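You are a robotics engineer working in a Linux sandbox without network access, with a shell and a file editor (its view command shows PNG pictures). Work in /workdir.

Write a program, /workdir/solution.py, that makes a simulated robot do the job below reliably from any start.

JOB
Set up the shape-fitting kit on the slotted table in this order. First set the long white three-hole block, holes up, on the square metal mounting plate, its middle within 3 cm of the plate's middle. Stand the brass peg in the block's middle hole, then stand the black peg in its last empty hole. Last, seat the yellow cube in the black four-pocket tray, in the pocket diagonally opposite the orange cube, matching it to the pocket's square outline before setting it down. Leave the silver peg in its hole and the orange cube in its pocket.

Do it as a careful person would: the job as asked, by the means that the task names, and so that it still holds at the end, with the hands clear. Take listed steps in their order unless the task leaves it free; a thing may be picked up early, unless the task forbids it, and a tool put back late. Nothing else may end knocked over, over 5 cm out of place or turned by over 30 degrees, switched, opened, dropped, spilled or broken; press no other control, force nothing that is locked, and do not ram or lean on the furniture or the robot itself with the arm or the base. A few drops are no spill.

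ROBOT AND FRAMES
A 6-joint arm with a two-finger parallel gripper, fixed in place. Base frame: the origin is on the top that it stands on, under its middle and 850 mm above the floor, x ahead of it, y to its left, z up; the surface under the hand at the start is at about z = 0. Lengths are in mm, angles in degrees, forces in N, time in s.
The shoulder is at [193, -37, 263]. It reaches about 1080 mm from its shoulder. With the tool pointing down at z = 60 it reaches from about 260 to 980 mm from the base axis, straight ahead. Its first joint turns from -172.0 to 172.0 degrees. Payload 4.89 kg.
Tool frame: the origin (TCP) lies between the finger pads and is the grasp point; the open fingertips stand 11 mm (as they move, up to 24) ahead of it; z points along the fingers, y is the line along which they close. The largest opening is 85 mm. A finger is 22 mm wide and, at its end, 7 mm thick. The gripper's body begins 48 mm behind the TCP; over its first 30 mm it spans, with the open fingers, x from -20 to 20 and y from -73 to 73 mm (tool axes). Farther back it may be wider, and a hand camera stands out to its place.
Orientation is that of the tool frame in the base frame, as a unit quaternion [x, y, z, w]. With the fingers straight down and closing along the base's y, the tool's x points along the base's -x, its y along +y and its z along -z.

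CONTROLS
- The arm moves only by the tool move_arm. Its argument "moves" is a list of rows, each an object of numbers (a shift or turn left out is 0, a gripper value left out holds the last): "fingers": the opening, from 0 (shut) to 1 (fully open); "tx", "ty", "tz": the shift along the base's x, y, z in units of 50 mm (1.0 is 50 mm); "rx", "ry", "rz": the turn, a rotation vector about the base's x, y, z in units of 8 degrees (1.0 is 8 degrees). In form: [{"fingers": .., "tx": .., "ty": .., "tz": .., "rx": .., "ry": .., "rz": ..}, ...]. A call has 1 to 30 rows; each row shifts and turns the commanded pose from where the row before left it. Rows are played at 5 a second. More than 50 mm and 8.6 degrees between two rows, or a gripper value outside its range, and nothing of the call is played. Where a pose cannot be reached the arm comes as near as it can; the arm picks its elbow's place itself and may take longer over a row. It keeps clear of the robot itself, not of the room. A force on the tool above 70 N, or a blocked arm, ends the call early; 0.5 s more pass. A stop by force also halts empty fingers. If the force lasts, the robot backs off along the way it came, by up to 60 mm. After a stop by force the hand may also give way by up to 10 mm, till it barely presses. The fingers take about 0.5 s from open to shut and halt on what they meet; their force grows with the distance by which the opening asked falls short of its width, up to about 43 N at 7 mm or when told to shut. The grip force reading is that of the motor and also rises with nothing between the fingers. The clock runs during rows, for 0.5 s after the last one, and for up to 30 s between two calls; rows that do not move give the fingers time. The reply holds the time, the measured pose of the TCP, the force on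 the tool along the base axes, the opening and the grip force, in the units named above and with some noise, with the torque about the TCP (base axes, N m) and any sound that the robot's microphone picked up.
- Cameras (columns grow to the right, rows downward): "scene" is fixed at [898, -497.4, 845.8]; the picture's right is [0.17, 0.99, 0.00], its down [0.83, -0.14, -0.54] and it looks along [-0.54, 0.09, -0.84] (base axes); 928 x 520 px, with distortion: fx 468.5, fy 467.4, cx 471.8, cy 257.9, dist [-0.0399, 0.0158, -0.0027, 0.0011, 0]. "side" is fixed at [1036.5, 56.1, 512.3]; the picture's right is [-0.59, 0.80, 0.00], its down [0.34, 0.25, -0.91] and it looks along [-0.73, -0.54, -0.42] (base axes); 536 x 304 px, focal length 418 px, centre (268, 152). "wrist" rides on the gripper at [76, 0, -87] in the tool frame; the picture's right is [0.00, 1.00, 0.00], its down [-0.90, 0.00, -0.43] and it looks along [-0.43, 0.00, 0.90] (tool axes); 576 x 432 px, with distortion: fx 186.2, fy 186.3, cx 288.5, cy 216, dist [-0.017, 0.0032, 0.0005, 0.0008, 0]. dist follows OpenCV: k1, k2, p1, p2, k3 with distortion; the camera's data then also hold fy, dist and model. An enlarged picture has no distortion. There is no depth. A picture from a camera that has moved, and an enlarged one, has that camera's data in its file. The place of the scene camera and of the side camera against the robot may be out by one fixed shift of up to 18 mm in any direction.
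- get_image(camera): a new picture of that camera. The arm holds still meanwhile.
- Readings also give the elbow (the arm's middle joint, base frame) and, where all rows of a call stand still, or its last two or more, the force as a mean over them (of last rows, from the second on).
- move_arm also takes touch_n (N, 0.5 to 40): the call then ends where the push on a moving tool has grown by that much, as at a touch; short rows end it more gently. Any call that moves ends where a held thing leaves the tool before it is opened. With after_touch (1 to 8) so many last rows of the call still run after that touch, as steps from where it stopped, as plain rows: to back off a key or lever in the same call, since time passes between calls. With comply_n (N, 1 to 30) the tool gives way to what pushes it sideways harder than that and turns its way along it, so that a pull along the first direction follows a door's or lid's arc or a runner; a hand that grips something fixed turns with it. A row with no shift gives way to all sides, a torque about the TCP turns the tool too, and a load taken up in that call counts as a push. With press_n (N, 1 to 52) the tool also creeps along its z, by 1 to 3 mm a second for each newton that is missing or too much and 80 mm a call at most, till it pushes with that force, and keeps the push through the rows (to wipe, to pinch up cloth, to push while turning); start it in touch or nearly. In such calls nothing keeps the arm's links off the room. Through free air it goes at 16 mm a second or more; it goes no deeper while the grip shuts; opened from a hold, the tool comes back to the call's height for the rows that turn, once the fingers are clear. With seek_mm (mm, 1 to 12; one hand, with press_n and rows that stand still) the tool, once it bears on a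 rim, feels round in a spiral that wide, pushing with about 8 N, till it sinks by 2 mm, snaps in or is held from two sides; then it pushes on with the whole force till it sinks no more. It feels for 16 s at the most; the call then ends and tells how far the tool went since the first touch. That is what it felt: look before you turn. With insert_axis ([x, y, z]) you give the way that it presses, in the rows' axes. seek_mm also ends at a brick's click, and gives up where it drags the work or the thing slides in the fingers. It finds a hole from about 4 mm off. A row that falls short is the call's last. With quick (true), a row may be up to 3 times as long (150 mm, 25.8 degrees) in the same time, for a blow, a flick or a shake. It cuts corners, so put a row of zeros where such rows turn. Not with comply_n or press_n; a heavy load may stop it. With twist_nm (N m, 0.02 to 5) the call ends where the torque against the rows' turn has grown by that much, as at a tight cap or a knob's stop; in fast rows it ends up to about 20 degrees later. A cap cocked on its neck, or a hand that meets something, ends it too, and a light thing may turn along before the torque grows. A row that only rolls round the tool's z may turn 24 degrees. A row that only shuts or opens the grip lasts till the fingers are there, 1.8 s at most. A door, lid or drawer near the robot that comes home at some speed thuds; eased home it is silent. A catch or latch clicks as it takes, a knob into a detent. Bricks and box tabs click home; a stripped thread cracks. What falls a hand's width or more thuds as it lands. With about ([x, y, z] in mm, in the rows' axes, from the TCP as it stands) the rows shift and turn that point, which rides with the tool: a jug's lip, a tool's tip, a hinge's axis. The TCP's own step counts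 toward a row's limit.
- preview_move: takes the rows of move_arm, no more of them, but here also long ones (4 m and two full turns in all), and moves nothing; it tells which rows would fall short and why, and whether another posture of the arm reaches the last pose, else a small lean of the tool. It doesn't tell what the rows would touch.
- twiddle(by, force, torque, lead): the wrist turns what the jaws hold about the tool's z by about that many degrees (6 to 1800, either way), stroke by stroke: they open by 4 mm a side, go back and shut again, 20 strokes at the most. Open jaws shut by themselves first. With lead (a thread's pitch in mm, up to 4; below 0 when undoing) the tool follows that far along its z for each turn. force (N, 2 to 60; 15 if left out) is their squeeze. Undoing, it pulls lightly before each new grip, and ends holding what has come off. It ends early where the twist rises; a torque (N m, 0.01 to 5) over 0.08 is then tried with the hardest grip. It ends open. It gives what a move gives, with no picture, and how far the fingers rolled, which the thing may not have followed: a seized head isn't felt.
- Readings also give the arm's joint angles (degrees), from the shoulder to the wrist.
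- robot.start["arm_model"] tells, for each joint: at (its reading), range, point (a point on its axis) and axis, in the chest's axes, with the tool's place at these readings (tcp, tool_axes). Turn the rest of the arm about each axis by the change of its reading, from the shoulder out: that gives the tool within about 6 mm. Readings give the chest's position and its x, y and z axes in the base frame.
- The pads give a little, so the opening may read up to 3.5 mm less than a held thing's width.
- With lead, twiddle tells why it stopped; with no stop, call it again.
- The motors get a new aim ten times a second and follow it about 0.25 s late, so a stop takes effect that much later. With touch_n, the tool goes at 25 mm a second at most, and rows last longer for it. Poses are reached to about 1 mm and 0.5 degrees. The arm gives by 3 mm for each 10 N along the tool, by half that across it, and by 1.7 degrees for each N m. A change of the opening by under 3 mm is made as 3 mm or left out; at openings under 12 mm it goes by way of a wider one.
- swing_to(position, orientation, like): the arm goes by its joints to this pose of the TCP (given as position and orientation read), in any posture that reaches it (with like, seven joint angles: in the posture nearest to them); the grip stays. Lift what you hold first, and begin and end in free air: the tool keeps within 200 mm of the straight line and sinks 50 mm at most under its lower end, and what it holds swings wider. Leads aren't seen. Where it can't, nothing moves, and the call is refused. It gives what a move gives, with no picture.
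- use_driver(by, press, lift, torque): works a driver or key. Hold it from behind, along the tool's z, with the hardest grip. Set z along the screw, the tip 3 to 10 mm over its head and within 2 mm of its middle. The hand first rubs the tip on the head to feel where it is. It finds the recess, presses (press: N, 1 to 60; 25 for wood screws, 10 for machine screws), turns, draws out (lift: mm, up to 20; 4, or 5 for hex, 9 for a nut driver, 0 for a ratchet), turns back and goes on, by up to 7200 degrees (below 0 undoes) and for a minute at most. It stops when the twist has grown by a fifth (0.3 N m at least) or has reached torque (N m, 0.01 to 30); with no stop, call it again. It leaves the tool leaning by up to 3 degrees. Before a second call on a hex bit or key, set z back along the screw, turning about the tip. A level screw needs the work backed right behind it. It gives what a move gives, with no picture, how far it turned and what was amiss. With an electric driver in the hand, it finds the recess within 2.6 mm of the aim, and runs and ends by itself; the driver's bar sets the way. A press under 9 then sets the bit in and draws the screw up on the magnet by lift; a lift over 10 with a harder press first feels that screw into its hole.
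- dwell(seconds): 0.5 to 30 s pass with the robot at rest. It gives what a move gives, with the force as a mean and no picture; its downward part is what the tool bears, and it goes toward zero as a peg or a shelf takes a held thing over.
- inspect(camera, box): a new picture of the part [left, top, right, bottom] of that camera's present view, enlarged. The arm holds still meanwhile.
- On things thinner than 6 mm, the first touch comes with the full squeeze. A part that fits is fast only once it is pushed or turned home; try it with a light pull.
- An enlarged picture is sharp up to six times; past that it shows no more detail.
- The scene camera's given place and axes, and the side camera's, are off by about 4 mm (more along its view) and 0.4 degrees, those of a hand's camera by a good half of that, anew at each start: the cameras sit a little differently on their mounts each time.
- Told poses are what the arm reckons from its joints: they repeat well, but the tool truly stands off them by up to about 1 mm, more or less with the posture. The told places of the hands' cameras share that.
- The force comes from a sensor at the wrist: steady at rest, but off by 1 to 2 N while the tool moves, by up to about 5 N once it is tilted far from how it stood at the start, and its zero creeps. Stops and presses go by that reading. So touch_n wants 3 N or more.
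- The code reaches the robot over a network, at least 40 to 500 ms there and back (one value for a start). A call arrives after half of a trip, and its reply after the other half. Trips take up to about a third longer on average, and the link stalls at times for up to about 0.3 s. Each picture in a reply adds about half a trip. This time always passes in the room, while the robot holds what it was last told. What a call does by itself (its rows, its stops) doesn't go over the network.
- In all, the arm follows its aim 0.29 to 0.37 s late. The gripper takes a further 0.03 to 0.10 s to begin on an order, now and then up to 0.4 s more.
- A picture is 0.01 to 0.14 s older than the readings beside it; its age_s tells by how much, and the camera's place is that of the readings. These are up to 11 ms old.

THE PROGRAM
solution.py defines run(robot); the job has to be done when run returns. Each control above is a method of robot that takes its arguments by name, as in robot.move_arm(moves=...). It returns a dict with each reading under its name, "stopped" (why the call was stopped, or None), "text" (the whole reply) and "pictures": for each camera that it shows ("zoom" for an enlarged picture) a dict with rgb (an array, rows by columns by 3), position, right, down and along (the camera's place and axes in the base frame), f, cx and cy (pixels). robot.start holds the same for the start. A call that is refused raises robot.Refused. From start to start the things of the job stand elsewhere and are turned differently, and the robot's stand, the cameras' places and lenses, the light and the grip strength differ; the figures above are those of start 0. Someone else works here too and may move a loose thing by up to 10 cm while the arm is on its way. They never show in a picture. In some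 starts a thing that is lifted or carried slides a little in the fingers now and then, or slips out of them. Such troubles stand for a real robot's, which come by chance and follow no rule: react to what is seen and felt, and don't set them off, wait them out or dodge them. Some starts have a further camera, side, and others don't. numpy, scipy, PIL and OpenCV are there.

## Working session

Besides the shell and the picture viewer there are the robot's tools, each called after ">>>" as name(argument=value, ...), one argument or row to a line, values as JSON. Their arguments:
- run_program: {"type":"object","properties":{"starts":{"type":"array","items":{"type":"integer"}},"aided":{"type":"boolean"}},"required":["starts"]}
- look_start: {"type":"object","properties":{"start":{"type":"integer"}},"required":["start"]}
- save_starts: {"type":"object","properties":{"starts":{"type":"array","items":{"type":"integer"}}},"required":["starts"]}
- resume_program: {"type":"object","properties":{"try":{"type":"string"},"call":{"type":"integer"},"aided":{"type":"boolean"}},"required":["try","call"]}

Start 0 reads:
clock: 0.0
position: [52.6, -529.0, 297.4]
orientation: [0.0, 1.0, 0.0, 0.0]
ft_force: [0.0, 0.0, 0.0]
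torque: [0.0, 0.0, 0.0]
finger_gap: 85.3
grip_force: 0.1
joint angles: [-105.5, 6.5, 0.0, 105.3, 111.8, 90.0, -105.5]
elbow: [54.0, -47.8, 685.1]
chest position: [-0.0, 0.0, 263.2]
chest axes: [[1.0, 0.0004, 0.0], [-0.0004, 1.0, 0.0], [0.0, 0.0, 1.0]]
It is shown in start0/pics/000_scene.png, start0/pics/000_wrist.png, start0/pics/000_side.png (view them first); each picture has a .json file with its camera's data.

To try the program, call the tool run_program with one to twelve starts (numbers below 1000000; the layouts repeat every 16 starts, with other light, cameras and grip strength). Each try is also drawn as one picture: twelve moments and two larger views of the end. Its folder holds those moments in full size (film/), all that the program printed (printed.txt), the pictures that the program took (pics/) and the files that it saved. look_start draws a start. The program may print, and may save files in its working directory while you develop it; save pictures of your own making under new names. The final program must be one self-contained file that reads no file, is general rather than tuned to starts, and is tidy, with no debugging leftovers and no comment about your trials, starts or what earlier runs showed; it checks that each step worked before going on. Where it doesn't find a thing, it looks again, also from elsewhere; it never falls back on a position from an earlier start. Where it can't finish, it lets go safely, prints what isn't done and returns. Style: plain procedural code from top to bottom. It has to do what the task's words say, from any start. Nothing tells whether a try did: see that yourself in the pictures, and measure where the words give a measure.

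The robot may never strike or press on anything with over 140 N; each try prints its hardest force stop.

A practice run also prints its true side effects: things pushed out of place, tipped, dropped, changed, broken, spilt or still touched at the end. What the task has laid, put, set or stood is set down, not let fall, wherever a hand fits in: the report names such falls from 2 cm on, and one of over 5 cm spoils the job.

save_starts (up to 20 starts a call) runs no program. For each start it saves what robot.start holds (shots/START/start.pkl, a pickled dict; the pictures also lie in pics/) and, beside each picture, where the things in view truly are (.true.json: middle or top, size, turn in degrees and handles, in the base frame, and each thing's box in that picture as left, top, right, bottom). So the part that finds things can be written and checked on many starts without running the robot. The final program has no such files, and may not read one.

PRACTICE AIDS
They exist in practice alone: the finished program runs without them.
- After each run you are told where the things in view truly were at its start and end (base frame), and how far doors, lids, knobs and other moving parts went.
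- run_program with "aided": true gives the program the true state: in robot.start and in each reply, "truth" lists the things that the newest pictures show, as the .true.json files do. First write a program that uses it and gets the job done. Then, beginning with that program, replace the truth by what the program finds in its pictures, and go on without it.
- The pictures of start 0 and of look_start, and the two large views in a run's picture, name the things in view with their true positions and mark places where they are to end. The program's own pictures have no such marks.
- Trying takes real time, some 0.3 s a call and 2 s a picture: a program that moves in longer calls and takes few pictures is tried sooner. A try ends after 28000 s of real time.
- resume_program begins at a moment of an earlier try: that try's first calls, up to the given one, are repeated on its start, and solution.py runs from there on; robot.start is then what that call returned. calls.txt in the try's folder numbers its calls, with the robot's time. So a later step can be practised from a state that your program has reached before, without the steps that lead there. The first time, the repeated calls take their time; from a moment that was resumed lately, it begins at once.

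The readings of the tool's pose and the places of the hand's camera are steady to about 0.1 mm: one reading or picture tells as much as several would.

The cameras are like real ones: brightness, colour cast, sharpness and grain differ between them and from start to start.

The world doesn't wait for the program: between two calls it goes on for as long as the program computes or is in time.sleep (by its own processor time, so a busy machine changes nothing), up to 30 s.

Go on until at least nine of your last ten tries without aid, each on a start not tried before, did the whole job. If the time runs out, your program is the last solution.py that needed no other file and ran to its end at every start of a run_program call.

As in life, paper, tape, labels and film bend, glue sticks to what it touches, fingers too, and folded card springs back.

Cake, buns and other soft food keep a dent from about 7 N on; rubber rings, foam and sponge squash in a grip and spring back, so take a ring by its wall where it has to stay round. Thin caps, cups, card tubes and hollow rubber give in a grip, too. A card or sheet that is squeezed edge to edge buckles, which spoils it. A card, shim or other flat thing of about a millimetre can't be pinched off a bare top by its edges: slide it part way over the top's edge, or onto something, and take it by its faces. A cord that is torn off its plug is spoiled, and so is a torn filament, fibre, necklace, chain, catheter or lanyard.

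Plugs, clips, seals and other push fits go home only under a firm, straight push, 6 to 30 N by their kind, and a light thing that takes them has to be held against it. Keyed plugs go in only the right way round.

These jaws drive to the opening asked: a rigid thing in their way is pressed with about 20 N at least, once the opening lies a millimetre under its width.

```bash
cd /workdir; ls -laR . | head -50; cat start0/pics/*.json; nproc; python3 -c "import cv2, scipy, numpy; print(cv2.__version__, scipy.__version__, numpy.__version__)"
```

```text
.:
total 16
drwxr-xr-x  4 agent agent 4096 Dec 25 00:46 .
drwxr-xr-x 22 root  root  4096 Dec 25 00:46 ..
drwxr-xr-x  2 agent agent 4096 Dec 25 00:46 pics
drwxr-xr-x  3 agent agent 4096 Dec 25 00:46 start0

./pics:
total 8
drwxr-xr-x 2 agent agent 4096 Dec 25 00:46 .
drwxr-xr-x 4 agent agent 4096 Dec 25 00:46 ..

./start0:
total 12
drwxr-xr-x 3 agent agent 4096 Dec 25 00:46 .
drwxr-xr-x 4 agent agent 4096 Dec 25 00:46 ..
drwxr-xr-x 2 agent agent 4096 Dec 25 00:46 pics

./start0/pics:
total 1344
drwxr-xr-x 2 agent agent   4096 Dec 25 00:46 .
drwxr-xr-x 3 agent agent   4096 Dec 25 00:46 ..
-rw-r--r-- 1 agent agent    274 Jan  1  1970 000_scene.json
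-rw-r--r-- 1 agent agent 710934 Jan  1  1970 000_scene.png
-rw-r--r-- 1 agent agent    193 Jan  1  1970 000_side.json
-rw-r--r-- 1 agent agent 282462 Jan  1  1970 000_side.png
-rw-r--r-- 1 agent agent    268 Jan  1  1970 000_wrist.json
-rw-r--r-- 1 agent agent 360017 Jan  1  1970 000_wrist.png
{"position": [898.0, -497.4, 845.8], "right": [0.1674, 0.9859, 0.0], "down": [0.8272, -0.1404, -0.5441], "along": [-0.5364, 0.0911, -0.8391], "f": 468.5, "cx": 471.8, "cy": 257.9, "fy": 467.4, "dist": [-0.0399, 0.0158, -0.0027, 0.0011, 0], "model": "radial", "age_s": 0.048}{"position": [1036.5, 56.1, 512.3], "right": [-0.594, 0.8045, 0.0], "down": [0.3358, 0.2479, -0.9087], "along": [-0.731, -0.5398, -0.4174], "f": 417.6, "cx": 268.0, "cy": 152.0, "age_s": 0.036}{"position": [-23.7, -529.6, 384.3], "right": [0.0001, 1.0, -0.0003], "down": [0.9031, 0.0, 0.4293], "along": [0.4293, -0.0002, -0.9031], "f": 186.2, "cx": 288.5, "cy": 216.0, "fy": 186.3, "dist": [-0.017, 0.0032, 0.0005, 0.0008, 0], "model": "radial", "age_s": 0.045}2
4.12.0 1.16.1 2.3.5
```

View /workdir/start0/pics/000_scene.png

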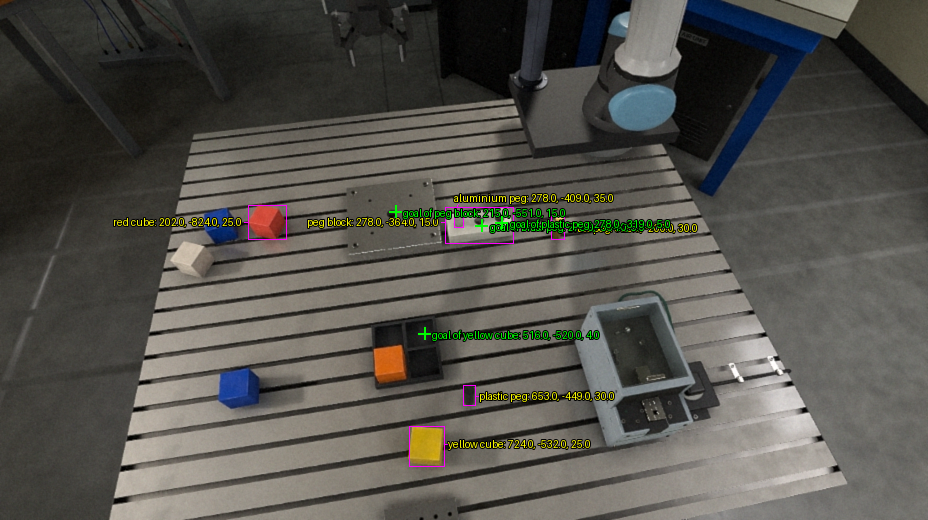

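View /workdir/start0/pics/000_wrist.png

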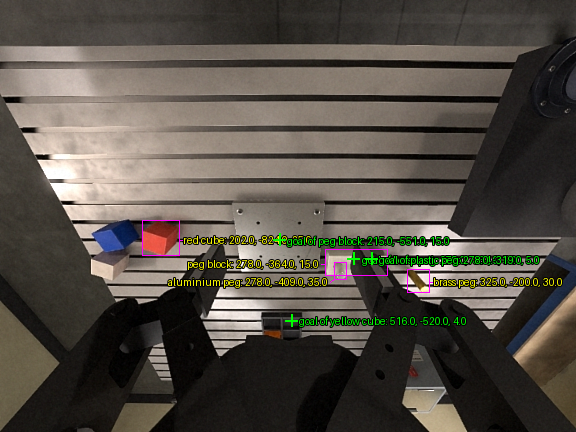

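View /workdir/start0/pics/000_side.png

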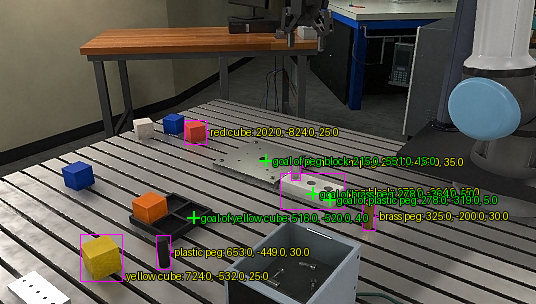

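>>> save_starts(
  starts=[0,1,2,3,4,5,6,7,8,9,10,11,12,13,14,15],
)

```text
shots/0: start.pkl, pics/000_scene.true.json, pics/000_wrist.true.json, pics/000_side.true.json
shots/1: start.pkl, pics/000_scene.true.json, pics/000_wrist.true.json, pics/000_side.true.json
shots/2: start.pkl, pics/000_scene.true.json, pics/000_wrist.true.json, pics/000_side.true.json
shots/3: start.pkl, pics/000_scene.true.json, pics/000_wrist.true.json, pics/000_side.true.json
shots/4: start.pkl, pics/000_scene.true.json, pics/000_wrist.true.json, pics/000_side.true.json
shots/5: start.pkl, pics/000_scene.true.json, pics/000_wrist.true.json, pics/000_side.true.json
shots/6: start.pkl, pics/000_scene.true.json, pics/000_wrist.true.json, pics/000_side.true.json
shots/7: start.pkl, pics/000_scene.true.json, pics/000_wrist.true.json, pics/000_side.true.json
shots/8: start.pkl, pics/000_scene.true.json, pics/000_wrist.true.json, pics/000_side.true.json
shots/9: start.pkl, pics/000_scene.true.json, pics/000_wrist.true.json, pics/000_side.true.json
shots/10: start.pkl, pics/000_scene.true.json, pics/000_wrist.true.json, pics/000_side.true.json
shots/11: start.pkl, pics/000_scene.true.json, pics/000_wrist.true.json, pics/000_side.true.json
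shots/12: start.pkl, pics/000_scene.true.json, pics/000_wrist.true.json, pics/000_side.true.json
shots/13: start.pkl, pics/000_scene.true.json, pics/000_wrist.true.json, pics/000_side.true.json
shots/14: start.pkl, pics/000_scene.true.json, pics/000_wrist.true.json, pics/000_side.true.json
shots/15: start.pkl, pics/000_scene.true.json, pics/000_wrist.true.json, pics/000_side.true.json
```

```bash
cd /workdir; ls shots/0/pics; cat shots/0/pics/000_scene.true.json; echo; python3 -c "
import pickle
d=pickle.load(open('shots/0/start.pkl','rb'))
for k,v in d.items():
    if k=='pictures':
        for c,p in v.items(): print(c,{a:(b if a!='rgb' else b.shape) for a,b in p.items()})
    else: print(k,':',v)
"
```

```text
000_scene.json
000_scene.png
000_scene.true.json
000_side.json
000_side.png
000_side.true.json
000_wrist.json
000_wrist.png
000_wrist.true.json
{"time_s": 0.0, "things": [{"name": "peg block", "centre": [278.0, -364.0, 15.0], "size": [140.0, 60.0, 30.0], "yaw": 90.0, "tilt": 0, "foot_top_z": [0.0, 30.0], "box": [445, 207, 513, 243]}, {"name": "mounting plate", "top": [215.0, -551.0, 15.0], "size": [150.0, 140.0], "yaw": 90.0}, {"name": "brass peg", "centre": [325.0, -200.0, 30.0], "size": [20.0, 20.0, 60.0], "yaw": 90.0, "tilt": 0, "foot_top_z": [0.0, 60.0], "box": [551, 216, 564, 239]}, {"name": "peg block's middle hole", "top": [278.0, -364.0, 5.0], "size": [22.0, 22.0], "yaw": 90.0}, {"name": "plastic peg", "centre": [653.0, -449.0, 30.0], "size": [20.0, 20.0, 60.0], "yaw": -37.0, "tilt": 0, "foot_top_z": [0.0, 60.0], "box": [463, 385, 475, 405]}, {"name": "peg block's right hole", "top": [278.0, -319.0, 5.0], "size": [22.0, 22.0], "yaw": 90.0}, {"name": "yellow cube", "centre": [724.0, -532.0, 25.0], "size": [50.0, 50.0, 50.0], "yaw": -13.0, "tilt": 0, "foot_top_z":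 [0.0, 50.0], "box": [409, 426, 444, 466]}, {"name": "pallet's back right pocket", "top": [516.0, -520.0, 4.0], "size": [53.0, 53.0], "yaw": 90.0}, {"name": "aluminium peg", "centre": [278.0, -409.0, 35.0], "size": [20.0, 20.0, 60.0], "yaw": 90.0, "tilt": 0, "foot_top_z": [5.0, 65.0], "box": [454, 210, 463, 227]}, {"name": "red cube", "centre": [202.0, -824.0, 25.0], "size": [50.0, 50.0, 50.0], "yaw": 68.0, "tilt": 0, "foot_top_z": [0.0, 50.0], "box": [248, 205, 286, 239]}]}
stopped : None
text : clock: 0.0
position: [52.6, -529.0, 297.4]
orientation: [0.0, 1.0, 0.0, 0.0]
ft_force: [0.0, 0.0, 0.0]
torque: [0.0, 0.0, 0.0]
finger_gap: 85.3
grip_force: 0.1
joint angles: [-105.5, 6.5, 0.0, 105.3, 111.8, 90.0, -105.5]
elbow: [54.0, -47.8, 685.1]
chest position: [-0.0, 0.0, 263.2]
chest axes: [[1.0, 0.0004, 0.0], [-0.0004, 1.0, 0.0], [0.0, 0.0, 1.0]]
clock : 0.0
position : [52.6, -529.0, 297.4]
orientation : [0.0, 1.0, 0.0, 0.0]
ft_force : [0.0, 0.0, 0.0]
torque : [0.0, 0.0, 0.0]
finger_gap : 85.3
grip_force : 0.1
joint angles : [-105.5, 6.5, 0.0, 105.3, 111.8, 90.0, -105.5]
elbow : [54.0, -47.8, 685.1]
chest position : [-0.0, 0.0, 263.2]
chest axes : [[1.0, 0.0004, 0.0], [-0.0004, 1.0, 0.0], [0.0, 0.0, 1.0]]
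scene {'position': array([ 898. , -497.4,  845.8]), 'right': array([0.1674, 0.9859, 0.    ]), 'down': array([ 0.8272, -0.1404, -0.5441]), 'along': array([-0.5364,  0.0911, -0.8391]), 'f': 468.5, 'cx': 471.8, 'cy': 257.9, 'fy': 467.4, 'dist': array([-0.0399,  0.0158, -0.0027,  0.0011,  0.    ]), 'model': 'radial', 'age_s': 0.048, 'rgb': (520, 928, 3)}
wrist {'position': array([ -23.7, -529.6,  384.3]), 'right': array([ 1.e-04,  1.e+00, -3.e-04]), 'down': array([0.9031, 0.    , 0.4293]), 'along': array([ 4.293e-01, -2.000e-04, -9.031e-01]), 'f': 186.2, 'cx': 288.5, 'cy': 216.0, 'fy': 186.3, 'dist': array([-0.017 ,  0.0032,  0.0005,  0.0008,  0.    ]), 'model': 'radial', 'age_s': 0.045, 'rgb': (432, 576, 3)}
side {'position': array([1036.5,   56.1,  512.3]), 'right': array([-0.594 ,  0.8045,  0.    ]), 'down': array([ 0.3358,  0.2479, -0.9087]), 'along': array([-0.731 , -0.5398, -0.4174]), 'f': 417.6, 'cx': 268.0, 'cy': 152.0, 'age_s': 0.036, 'rgb': (304, 536, 3)}
arm_model : {'at': [-105.51, 6.52, 0.0, 105.32, 111.84, 89.98, -105.52], 'range': [[-170.0, 170.0], [-95.0, 112.0], [0.0, 0.0], [2.0, 164.0], [-66.0, 273.0], [-170.0, 170.0], [-175.0, 175.0]], 'point': [[60.0, 0.0, 0.0], [193.0, -36.9, 0.0], [193.0, -36.9, 0.0], [53.8, -48.4, 422.3], [-43.4, -399.0, 276.4], [78.9, -433.0, 276.4], [52.2, -529.3, 176.4]], 'axis': [[0.0, 0.0, 1.0], [0.9636, -0.2673, 0.0], [0.0, 0.0, 0.0], [0.9636, -0.2673, 0.0], [-0.9636, 0.2673, 0.0], [0.2673, 0.9636, 0.0], [0.0004, -0.0001, -1.0]], 'slides': [False, False, False, False, False, False, False], 'tcp': [52.3, -529.3, 34.4], 'tool_axes': [[-1.0, -0.0002, -0.0004], [-0.0002, 1.0, -0.0001], [0.0004, -0.0001, -1.0]]}
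```

```bash
cd /workdir; python3 -c "
import pickle,json,numpy as np
from PIL import Image
for s in range(16):
    d=pickle.load(open(f'shots/{s}/start.pkl','rb'))
    print('==',s,d['position'],d['orientation'],d['joint angles'],list(d['pictures']), d['pictures']['scene']['position'], d['pictures']['scene']['rgb'].shape, d['pictures']['wrist']['rgb'].shape, d['pictures']['wrist']['f'])
    seen={}
    for c in d['pictures']:
        for t in json.load(open(f'shots/{s}/pics/000_{c}.true.json'))['things']:
            seen[t['name']]=t
    for n,t in seen.items():
        print('   ',n,t.get('centre',t.get('top')),t['size'],t['yaw'],t.get('tilt'))
for k in range(4):
    ims=[pickle.load(open(f'shots/{s}/start.pkl','rb'))['pictures']['scene']['rgb'] for s in range(4*k,4*k+4)]
    Image.fromarray(np.vstack([np.hstack(ims[:2]),np.hstack(ims[2:])])).save(f'pics/m{k}.png')
"
```

```text
== 0 [52.6, -529.0, 297.4] [0.0, 1.0, 0.0, 0.0] [-105.5, 6.5, 0.0, 105.3, 111.8, 90.0, -105.5] ['scene', 'wrist', 'side'] [ 898.  -497.4  845.8] (520, 928, 3) (432, 576, 3) 186.2
    peg block [278.0, -364.0, 15.0] [140.0, 60.0, 30.0] 90.0 0
    mounting plate [215.0, -551.0, 15.0] [150.0, 140.0] 90.0 None
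    brass peg [325.0, -200.0, 30.0] [20.0, 20.0, 60.0] 90.0 0
    peg block's middle hole [278.0, -364.0, 5.0] [22.0, 22.0] 90.0 None
    plastic peg [653.0, -449.0, 30.0] [20.0, 20.0, 60.0] -37.0 0
    peg block's right hole [278.0, -319.0, 5.0] [22.0, 22.0] 90.0 None
    yellow cube [724.0, -532.0, 25.0] [50.0, 50.0, 50.0] -13.0 0
    pallet's back right pocket [516.0, -520.0, 4.0] [53.0, 53.0] 90.0 None
    aluminium peg [278.0, -409.0, 35.0] [20.0, 20.0, 60.0] 90.0 0
    red cube [202.0, -824.0, 25.0] [50.0, 50.0, 50.0] 68.0 0
== 1 [368.3, -423.3, 335.7] [0.0, 1.0, 0.0, 0.0] [-68.8, 4.0, 0.0, 102.2, 106.2, 90.0, -68.8] ['scene', 'wrist', 'side'] [ 883.5 -102.4  892.7] (520, 928, 3) (432, 576, 3) 186.2
    peg block [437.0, -161.0, 15.0] [140.0, 60.0, 30.0] 90.0 0
    mounting plate [215.0, -551.0, 15.0] [150.0, 140.0] 90.0 None
    brass peg [325.0, -200.0, 30.0] [20.0, 20.0, 60.0] 90.0 0
    peg block's middle hole [437.0, -161.0, 5.0] [22.0, 22.0] 90.0 None
    plastic peg [558.0, -310.0, 30.0] [20.0, 20.0, 60.0] -71.0 0
    peg block's right hole [437.0, -116.0, 5.0] [22.0, 22.0] 90.0 None
    yellow cube [651.0, -635.0, 25.0] [50.0, 50.0, 50.0] -2.0 0
    pallet's back right pocket [516.0, -520.0, 4.0] [53.0, 53.0] 90.0 None
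    aluminium peg [437.0, -206.0, 35.0] [20.0, 20.0, 60.0] 90.0 0Traceback (most recent call last):
  File "<string>", line 12, in <module>
    print('   ',n,t.get('centre',t.get('top')),t['size'],t['yaw'],t.get('tilt'))
                                               ~^^^^^^^^
KeyError: 'size'
```

```bash
cd /workdir; python3 -c "
import pickle,json,numpy as np
from PIL import Image
for s in range(16):
    d=pickle.load(open(f'shots/{s}/start.pkl','rb'))
    print('==',s,d['position'],d['orientation'],d['joint angles'],list(d['pictures']), d['pictures']['scene']['position'], d['pictures']['scene']['rgb'].shape, d['pictures']['wrist']['rgb'].shape, d['pictures']['wrist']['f'])
    seen={}
    for c in d['pictures']:
        for t in json.load(open(f'shots/{s}/pics/000_{c}.true.json'))['things']:
            seen[t['name']]=t
    for n,t in seen.items():
        if 'size' not in t: print('   ',t); continue
        print('   ',n,t.get('centre',t.get('top')),t['yaw'],t.get('tilt'))
for k in range(4):
    ims=[pickle.load(open(f'shots/{s}/start.pkl','rb'))['pictures']['scene']['rgb'] for s in range(4*k,4*k+4)]
    Image.fromarray(np.vstack([np.hstack(ims[:2]),np.hstack(ims[2:])])).save(f'pics/m{k}.png')
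"
```

```text
== 0 [52.6, -529.0, 297.4] [0.0, 1.0, 0.0, 0.0] [-105.5, 6.5, 0.0, 105.3, 111.8, 90.0, -105.5] ['scene', 'wrist', 'side'] [ 898.  -497.4  845.8] (520, 928, 3) (432, 576, 3) 186.2
    peg block [278.0, -364.0, 15.0] 90.0 0
    mounting plate [215.0, -551.0, 15.0] 90.0 None
    brass peg [325.0, -200.0, 30.0] 90.0 0
    peg block's middle hole [278.0, -364.0, 5.0] 90.0 None
    plastic peg [653.0, -449.0, 30.0] -37.0 0
    peg block's right hole [278.0, -319.0, 5.0] 90.0 None
    yellow cube [724.0, -532.0, 25.0] -13.0 0
    pallet's back right pocket [516.0, -520.0, 4.0] 90.0 None
    aluminium peg [278.0, -409.0, 35.0] 90.0 0
    red cube [202.0, -824.0, 25.0] 68.0 0
== 1 [368.3, -423.3, 335.7] [0.0, 1.0, 0.0, 0.0] [-68.8, 4.0, 0.0, 102.2, 106.2, 90.0, -68.8] ['scene', 'wrist', 'side'] [ 883.5 -102.4  892.7] (520, 928, 3) (432, 576, 3) 186.2
    peg block [437.0, -161.0, 15.0] 90.0 0
    mounting plate [215.0, -551.0, 15.0] 90.0 None
    brass peg [325.0, -200.0, 30.0] 90.0 0
    peg block's middle hole [437.0, -161.0, 5.0] 90.0 None
    plastic peg [558.0, -310.0, 30.0] -71.0 0
    peg block's right hole [437.0, -116.0, 5.0] 90.0 None
    yellow cube [651.0, -635.0, 25.0] -2.0 0
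    pallet's back right pocket [516.0, -520.0, 4.0] 90.0 None
    aluminium peg [437.0, -206.0, 35.0] 90.0 0
    {'name': 'feeder power switch', 'centre': [571.0, -191.0, 115.0], 'handles': [[567.0, -191.0, 114.0]], 'moves': 'turns', 'axis': [0.0, 1.0, 0.0], 'pivot': [573.0, -191.0, 115.0], 'now': -12.0, 'shut_open': [-12.0, 12.0], 'box': [263, 111, 269, 120]}
    cube pallet [545.0, -550.0, 9.0] 90.0 0
    orange cube [575.0, -579.0, 29.0] 90.0 0
    socket screw [654.0, -201.0, 104.0] 95.0 84
    {'name': 'hopper lid', 'centre': [653.0, -171.0, 148.0], 'handles': [[710.0, -171.0, 152.0]], 'moves': 'turns', 'axis': [0.0, -1.0, 0.0], 'pivot': [588.0, -171.0, 149.0], 'now': -0.0, 'shut_open': [0.0, 110.0], 'box': [255, 89, 309, 105]}
== 2 [39.8, -559.0, 329.8] [0.0, 1.0, 0.001, 0.0] [-105.9, 9.1, 0.0, 97.3, 106.3, 90.0, -105.9] ['scene', 'wrist', 'side'] [  526.8 -1181.9   757.2] (520, 928, 3) (432, 576, 3) 186.2
    peg block [309.0, -425.0, 15.0] 0.0 0
    mounting plate [248.0, -215.0, 15.0] 0.0 None
    brass peg [600.0, -325.0, 30.0] 0.0 0
    peg block's middle hole [309.0, -425.0, 5.0] 0.0 None
    plastic peg [448.0, -649.0, 30.0] -3.0 0
    peg block's right hole [354.0, -425.0, 5.0] 0.0 None
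    yellow cube [101.0, -863.0, 25.0] -156.0 0
    pallet's back right pocket [279.0, -516.0, 4.0] 0.0 None
    blue cube [-49.0, -575.0, 25.0] 3.0 0
    orange cube [220.0, -575.0, 29.0] 0.0 0
    cube pallet [250.0, -545.0, 9.0] 0.0 0
    aluminium peg [264.0, -425.0, 35.0] 0.0 0
== 3 [444.0, 358.3, 285.9] [0.0, 1.0, 0.0, -0.001] [28.2, 6.6, 0.0, 106.9, 113.5, 90.0, 28.2] ['scene', 'wrist', 'side'] [ 221.3 -800.6  670.4] (520, 928, 3) (432, 576, 3) 186.2
    peg block [586.0, 99.0, 15.0] 135.0 0
    mounting plate [542.0, -238.0, 15.0] 135.0 None
    brass peg [371.0, 88.0, 30.0] 135.0 0
    peg block's middle hole [586.0, 99.0, 5.0] 135.0 None
    plastic peg [486.0, 139.0, 30.0] -107.0 0
    peg block's right hole [555.0, 131.0, 5.0] 135.0 None
    yellow cube [1033.0, -114.0, 25.0] -159.0 0
    pallet's back right pocket [733.0, -4.0, 4.0] 135.0 None
    {'name': 'hopper lid', 'centre': [583.0, 340.0, 148.0], 'handles': [[623.0, 381.0, 152.0]], 'moves': 'turns', 'axis': [0.71, -0.71, 0.0], 'pivot': [537.0, 294.0, 149.0], 'now': -0.0, 'shut_open': [0.0, 110.0], 'box': [399, 170, 489, 205]}
    socket screw [605.0, 320.0, 104.0] 140.0 84
    {'name': 'feeder power switch', 'centre': [539.0, 268.0, 115.0], 'handles': [[536.0, 266.0, 114.0]], 'moves': 'turns', 'axis': [-0.71, 0.71, 0.0], 'pivot': [541.0, 270.0, 115.0], 'now': -12.0, 'shut_open': [-12.0, 12.0]}
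    {'name': 'feeder cord', 'centre': [442.0, 343.0, 14.0], 'corners': [[426.0, 277.0, 3.0], [497.0, 304.0, 20.0], [518.0, 432.0, 41.0], [380.0, 334.0, 4.0]], 'top_z': 41.0}
    screw feeder [595.0, 353.0, 75.0] 135.0 0
    feeder plug [539.0, 454.0, 29.0] 135.0 0
== 4 [155.4, -582.6, 285.7] [0.0, 1.0, 0.0, 0.0] [-93.8, 15.1, 0.0, 96.7, 111.8, 90.0, -93.8] ['scene', 'wrist', 'side'] [423.2 326.4 819.8] (520, 928, 3) (432, 576, 3) 186.2
    peg block [541.0, -150.0, 15.0] 0.0 0
    mounting plate [348.0, -215.0, 15.0] 0.0 None
    brass peg [700.0, -325.0, 30.0] 0.0 0
    peg block's middle hole [541.0, -150.0, 5.0] 0.0 None
    plastic peg [758.0, -439.0, 30.0] -18.0 0
    peg block's right hole [586.0, -150.0, 5.0] 0.0 None
    yellow cube [77.0, -714.0, 25.0] 23.0 0
    pallet's back right pocket [379.0, -516.0, 4.0] 0.0 None
    blue cube [51.0, -575.0, 25.0] 3.0 0
    orange cube [320.0, -575.0, 29.0] 0.0 0
    cube pallet [350.0, -545.0, 9.0] 0.0 0
    drilled aluminium bar [346.0, -829.0, 6.0] 0.0 0
    {'name': 'pendant power button', 'centre': [73.0, -950.0, 44.0], 'handles': [[73.0, -951.0, 46.0]], 'moves': 'slides', 'axis': [0.0, 0.17, -0.98], 'now': -0.0, 'shut_open': [0.0, 2.0]}
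== 5 [407.6, -499.9, 266.2] [0.0, 1.0, 0.0, 0.0] [-67.9, 18.5, 0.0, 95.2, 113.7, 90.0, -68.0] ['scene', 'wrist', 'side'] [606.5 -49.6 766.8] (520, 928, 3) (432, 576, 3) 186.2
    peg block [351.0, -475.0, 15.0] 90.0 0
    mounting plate [215.0, -551.0, 15.0] 90.0 None
    brass peg [325.0, -200.0, 30.0] 90.0 0
    peg block's middle hole [351.0, -475.0, 5.0] 90.0 None
    plastic peg [440.0, -357.0, 30.0] 164.0 0
    peg block's right hole [351.0, -430.0, 5.0] 90.0 None
    yellow cube [439.0, -765.0, 25.0] -58.0 0
    pallet's back right pocket [516.0, -520.0, 4.0] 90.0 None
    aluminium peg [351.0, -520.0, 35.0] 90.0 0
    cube pallet [545.0, -550.0, 9.0] 90.0 0
    orange cube [575.0, -579.0, 29.0] 90.0 0
    {'name': 'feeder power switch', 'centre': [571.0, -191.0, 115.0], 'handles': [[567.0, -191.0, 114.0]], 'moves': 'turns', 'axis': [0.0, 1.0, 0.0], 'pivot': [573.0, -191.0, 115.0], 'now': -12.0, 'shut_open': [-12.0, 12.0], 'box': [243, 137, 249, 147]}
    {'name': 'hopper lid', 'centre': [653.0, -171.0, 148.0], 'handles': [[710.0, -171.0, 152.0]], 'moves': 'turns', 'axis': [0.0, -1.0, 0.0], 'pivot': [588.0, -171.0, 149.0], 'now': -0.0, 'shut_open': [0.0, 110.0], 'box': [236, 124, 285, 131]}
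== 6 [343.5, -446.0, 265.6] [0.0, 1.0, 0.0, 0.0] [-72.2, 8.2, 0.0, 108.4, 116.7, 90.0, -72.2] ['scene', 'wrist', 'side'] [857.5   7.  758.6] (520, 928, 3) (432, 576, 3) 186.2
    peg block [552.0, -229.0, 15.0] 0.0 0
    mounting plate [248.0, -215.0, 15.0] 0.0 None
    brass peg [600.0, -325.0, 30.0] 0.0 0
    peg block's middle hole [552.0, -229.0, 5.0] 0.0 None
    plastic peg [399.0, -454.0, 30.0] 62.0 0
    peg block's right hole [597.0, -229.0, 5.0] 0.0 None
    yellow cube [199.0, -684.0, 25.0] -101.0 0
    pallet's back right pocket [279.0, -516.0, 4.0] 0.0 None
    cube pallet [250.0, -545.0, 9.0] 0.0 0
    orange cube [220.0, -575.0, 29.0] 0.0 0
    {'name': 'feeder power switch', 'centre': [608.0, -571.0, 115.0], 'handles': [[608.0, -567.0, 114.0]], 'moves': 'turns', 'axis': [1.0, 0.0, 0.0], 'pivot': [608.0, -573.0, 115.0], 'now': -12.0, 'shut_open': [-12.0, 12.0]}
    aluminium peg [507.0, -229.0, 35.0] 0.0 0
    socket screw [653.0, -645.0, 104.0] 35.0 84
    {'name': 'hopper lid', 'centre': [628.0, -653.0, 148.0], 'handles': [[628.0, -710.0, 152.0]], 'moves': 'turns', 'axis': [-1.0, 0.0, 0.0], 'pivot': [628.0, -588.0, 149.0], 'now': -0.0, 'shut_open': [0.0, 110.0], 'box': [240, 215, 372, 279]}
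== 7 [518.3, -159.4, 294.8] [-0.001, 1.0, -0.001, 0.0] [-35.2, 0.6, 0.0, 112.1, 112.8, 90.1, -35.3] ['scene', 'wrist', 'side'] [1149.6 -254.6  742.6] (520, 928, 3) (432, 576, 3) 186.2
    peg block [378.0, -403.0, 15.0] 90.0 0
    mounting plate [215.0, -551.0, 15.0] 90.0 None
    brass peg [325.0, -200.0, 30.0] 90.0 0
    peg block's middle hole [378.0, -403.0, 5.0] 90.0 None
    plastic peg [450.0, -116.0, 30.0] -156.0 0
    peg block's right hole [378.0, -358.0, 5.0] 90.0 None
    yellow cube [761.0, -715.0, 25.0] 124.0 0
    pallet's back right pocket [516.0, -520.0, 4.0] 90.0 None
    {'name': 'feeder power switch', 'centre': [571.0, -191.0, 115.0], 'handles': [[567.0, -191.0, 114.0]], 'moves': 'turns', 'axis': [0.0, 1.0, 0.0], 'pivot': [573.0, -191.0, 115.0], 'now': -12.0, 'shut_open': [-12.0, 12.0], 'box': [211, 123, 218, 132]}
    {'name': 'hopper lid', 'centre': [653.0, -171.0, 148.0], 'handles': [[710.0, -171.0, 152.0]], 'moves': 'turns', 'axis': [0.0, -1.0, 0.0], 'pivot': [588.0, -171.0, 149.0], 'now': -0.0, 'shut_open': [0.0, 110.0], 'box': [198, 106, 245, 116]}
    socket screw [654.0, -201.0, 104.0] 95.0 84
    screw feeder [670.0, -171.0, 75.0] 90.0 0
    {'name': 'feeder cord', 'centre': [555.0, -70.0, 14.0], 'corners': [[497.0, -105.0, 3.0], [566.0, -136.0, 20.0], [672.0, -60.0, 41.0], [505.0, -32.0, 4.0]], 'top_z': 41.0, 'box': [157, 143, 199, 169]}
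    feeder plug [702.0, -60.0, 29.0] 90.0 0
== 8 [185.9, -390.8, 311.1] [0.0, 1.0, 0.0, 0.0] [-91.2, -11.3, 0.0, 120.1, 108.9, 90.0, -91.2] ['scene', 'wrist', 'side'] [721.5  68.3 865.4] (520, 928, 3) (432, 576, 3) 186.2
    peg block [337.0, -231.0, 15.0] 90.0 0
    mounting plate [165.0, -552.0, 15.0] 90.0 None
    brass peg [275.0, -200.0, 30.0] 90.0 0
    peg block's middle hole [337.0, -231.0, 5.0] 90.0 None
    plastic peg [597.0, -476.0, 30.0] 131.0 0
    peg block's right hole [337.0, -186.0, 5.0] 90.0 None
    yellow cube [625.0, -584.0, 25.0] 102.0 0
    pallet's back right pocket [466.0, -521.0, 4.0] 90.0 None
    aluminium peg [337.0, -276.0, 35.0] 90.0 0
    {'name': 'feeder power switch', 'centre': [521.0, -192.0, 115.0], 'handles': [[517.0, -192.0, 114.0]], 'moves': 'turns', 'axis': [0.0, 1.0, 0.0], 'pivot': [523.0, -192.0, 115.0], 'now': -12.0, 'shut_open': [-12.0, 12.0], 'box': [262, 130, 267, 137]}
== 9 [442.2, -85.1, 341.8] [0.0, 1.0, 0.0, 0.0] [-32.6, -15.5, 0.0, 118.6, 103.0, 90.0, -32.6] ['scene', 'wrist', 'side'] [804.3 -91.  972.3] (520, 928, 3) (432, 576, 3) 186.2
    peg block [463.0, -171.0, 15.0] 0.0 0
    mounting plate [248.0, -215.0, 15.0] 0.0 None
    brass peg [600.0, -325.0, 30.0] 0.0 0
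    peg block's middle hole [463.0, -171.0, 5.0] 0.0 None
    plastic peg [653.0, -459.0, 30.0] 74.0 0
    peg block's right hole [508.0, -171.0, 5.0] 0.0 None
    yellow cube [68.0, -861.0, 25.0] -138.0 0
    pallet's back right pocket [279.0, -516.0, 4.0] 0.0 None
    aluminium peg [418.0, -171.0, 35.0] 0.0 0
== 10 [443.0, 61.3, 243.1] [0.002, 1.0, 0.002, -0.001] [-11.2, -10.2, 0.0, 130.2, 119.9, 89.9, -11.0] ['scene', 'wrist', 'side'] [1212.7  252.5  847.4] (520, 928, 3) (432, 576, 3) 186.2
    peg block [804.0, 170.0, 15.0] 45.0 0
    mounting plate [398.0, 94.0, 15.0] 45.0 None
    brass peg [725.0, 265.0, 30.0] 45.0 0
    peg block's middle hole [804.0, 170.0, 5.0] 45.0 None
    plastic peg [958.0, -107.0, 30.0] -1.0 0
    peg block's right hole [836.0, 202.0, 5.0] 45.0 None
    yellow cube [518.0, -562.0, 25.0] 6.0 0
    pallet's back right pocket [633.0, -96.0, 4.0] 45.0 None
    red cube [196.0, -89.0, 25.0] 23.0 0
    cube pallet [633.0, -138.0, 9.0] 45.0 0
    orange cube [633.0, -180.0, 29.0] 45.0 0
    aluminium peg [772.0, 139.0, 35.0] 45.0 0
    blue cube [121.0, -156.0, 25.0] 57.0 0
== 11 [310.3, -493.9, 320.1] [-0.001, 1.0, 0.001, 0.0] [-77.2, 8.7, 0.0, 99.2, 107.9, 90.0, -77.2] ['scene', 'wrist', 'side'] [-357.5 -658.8  707.8] (520, 928, 3) (432, 576, 3) 186.2
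    peg block [229.0, -272.0, 15.0] 90.0 0
    mounting plate [215.0, -551.0, 15.0] 90.0 None
    brass peg [325.0, -200.0, 30.0] 90.0 0
    peg block's middle hole [229.0, -272.0, 5.0] 90.0 None
    plastic peg [308.0, -326.0, 30.0] 179.0 0
    peg block's right hole [229.0, -227.0, 5.0] 90.0 None
    yellow cube [604.0, -753.0, 25.0] 93.0 0
    pallet's back right pocket [516.0, -520.0, 4.0] 90.0 None
    aluminium peg [229.0, -317.0, 35.0] 90.0 0
    cube pallet [545.0, -550.0, 9.0] 90.0 0
    orange cube [575.0, -579.0, 29.0] 90.0 0
    {'name': 'feeder power switch', 'centre': [571.0, -191.0, 115.0], 'handles': [[567.0, -191.0, 114.0]], 'moves': 'turns', 'axis': [0.0, 1.0, 0.0], 'pivot': [573.0, -191.0, 115.0], 'now': -12.0, 'shut_open': [-12.0, 12.0]}
== 12 [74.6, -496.8, 328.1] [0.001, 1.0, 0.0, 0.0] [-104.0, 0.6, 0.0, 106.9, 107.5, 90.0, -103.9] ['scene', 'wrist', 'side'] [ 682.1 -794.1  915.1] (520, 928, 3) (432, 576, 3) 186.2
    peg block [558.0, -348.0, 15.0] 0.0 0
    mounting plate [348.0, -215.0, 15.0] 0.0 None
    brass peg [700.0, -325.0, 30.0] 0.0 0
    peg block's middle hole [558.0, -348.0, 5.0] 0.0 None
    plastic peg [485.0, -597.0, 30.0] -159.0 0
    peg block's right hole [603.0, -348.0, 5.0] 0.0 None
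    yellow cube [62.0, -663.0, 25.0] 75.0 0
    pallet's back right pocket [379.0, -516.0, 4.0] 0.0 None
    blue cube [-24.0, -196.0, 25.0] 12.0 0
    orange cube [320.0, -575.0, 29.0] 0.0 0
    white cube [-73.0, -277.0, 25.0] -25.0 0
    red cube [76.0, -202.0, 25.0] -22.0 0
    cube pallet [350.0, -545.0, 9.0] 0.0 0
== 13 [285.7, -561.7, 334.9] [0.0, 1.0, 0.001, 0.0] [-80.9, 15.1, 0.0, 89.1, 104.1, 90.0, -80.9] ['scene', 'wrist', 'side'] [688.5 386.5 738.7] (520, 928, 3) (432, 576, 3) 186.2
    peg block [433.0, -145.0, 15.0] 90.0 0
    mounting plate [215.0, -501.0, 15.0] 90.0 None
    brass peg [325.0, -150.0, 30.0] 90.0 0
    peg block's middle hole [433.0, -145.0, 5.0] 90.0 None
    plastic peg [497.0, -175.0, 30.0] -127.0 0
    peg block's right hole [433.0, -100.0, 5.0] 90.0 None
    yellow cube [710.0, -569.0, 25.0] -135.0 0
    pallet's back right pocket [516.0, -470.0, 4.0] 90.0 None
    red cube [202.0, -774.0, 25.0] 68.0 0
    orange cube [575.0, -529.0, 29.0] 90.0 0
    cube pallet [545.0, -500.0, 9.0] 90.0 0
    blue cube [196.0, -874.0, 25.0] 102.0 0
== 14 [270.4, -341.7, 247.7] [0.0, 1.0, 0.0, 0.0] [-77.9, -8.5, 0.0, 128.1, 119.6, 90.0, -77.9] ['scene', 'wrist', 'side'] [830.8 271.1 881.6] (520, 928, 3) (432, 576, 3) 186.2
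    peg block [350.0, -391.0, 15.0] 90.0 0
    mounting plate [215.0, -552.0, 15.0] 90.0 None
    brass peg [325.0, -200.0, 30.0] 90.0 0
    peg block's middle hole [350.0, -391.0, 5.0] 90.0 None
    plastic peg [508.0, -193.0, 30.0] -125.0 0
    peg block's right hole [350.0, -346.0, 5.0] 90.0 None
    yellow cube [471.0, -650.0, 25.0] 90.0 0
    pallet's back right pocket [516.0, -521.0, 4.0] 90.0 None
    aluminium peg [350.0, -436.0, 35.0] 90.0 0
    {'name': 'feeder power switch', 'centre': [571.0, -192.0, 115.0], 'handles': [[567.0, -192.0, 114.0]], 'moves': 'turns', 'axis': [0.0, 1.0, 0.0], 'pivot': [573.0, -192.0, 115.0], 'now': -12.0, 'shut_open': [-12.0, 12.0], 'box': [253, 102, 260, 112]}
    socket screw [645.0, -147.0, 104.0] 125.0 84
    cube pallet [545.0, -550.0, 9.0] 90.0 0
    {'name': 'hopper lid', 'centre': [653.0, -172.0, 148.0], 'handles': [[710.0, -172.0, 152.0]], 'moves': 'turns', 'axis': [0.0, -1.0, 0.0], 'pivot': [588.0, -172.0, 149.0], 'now': -0.0, 'shut_open': [0.0, 110.0], 'box': [250, 79, 292, 95]}
    orange cube [575.0, -580.0, 29.0] 90.0 0
== 15 [46.5, -440.8, 288.5] [0.001, 1.0, 0.0, 0.0] [-109.4, -5.4, 0.0, 118.8, 113.4, 90.0, -109.4] ['scene', 'wrist', 'side'] [506.  279.4 657.6] (520, 928, 3) (432, 576, 3) 186.2
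    peg block [383.0, -506.0, 15.0] 90.0 0
    mounting plate [215.0, -552.0, 15.0] 90.0 None
    brass peg [325.0, -200.0, 30.0] 90.0 0
    peg block's middle hole [383.0, -506.0, 5.0] 90.0 None
    plastic peg [494.0, -411.0, 30.0] -47.0 0
    peg block's right hole [383.0, -461.0, 5.0] 90.0 None
    yellow cube [715.0, -573.0, 25.0] -80.0 0
    pallet's back right pocket [516.0, -521.0, 4.0] 90.0 None
    aluminium peg [383.0, -551.0, 35.0] 90.0 0
```

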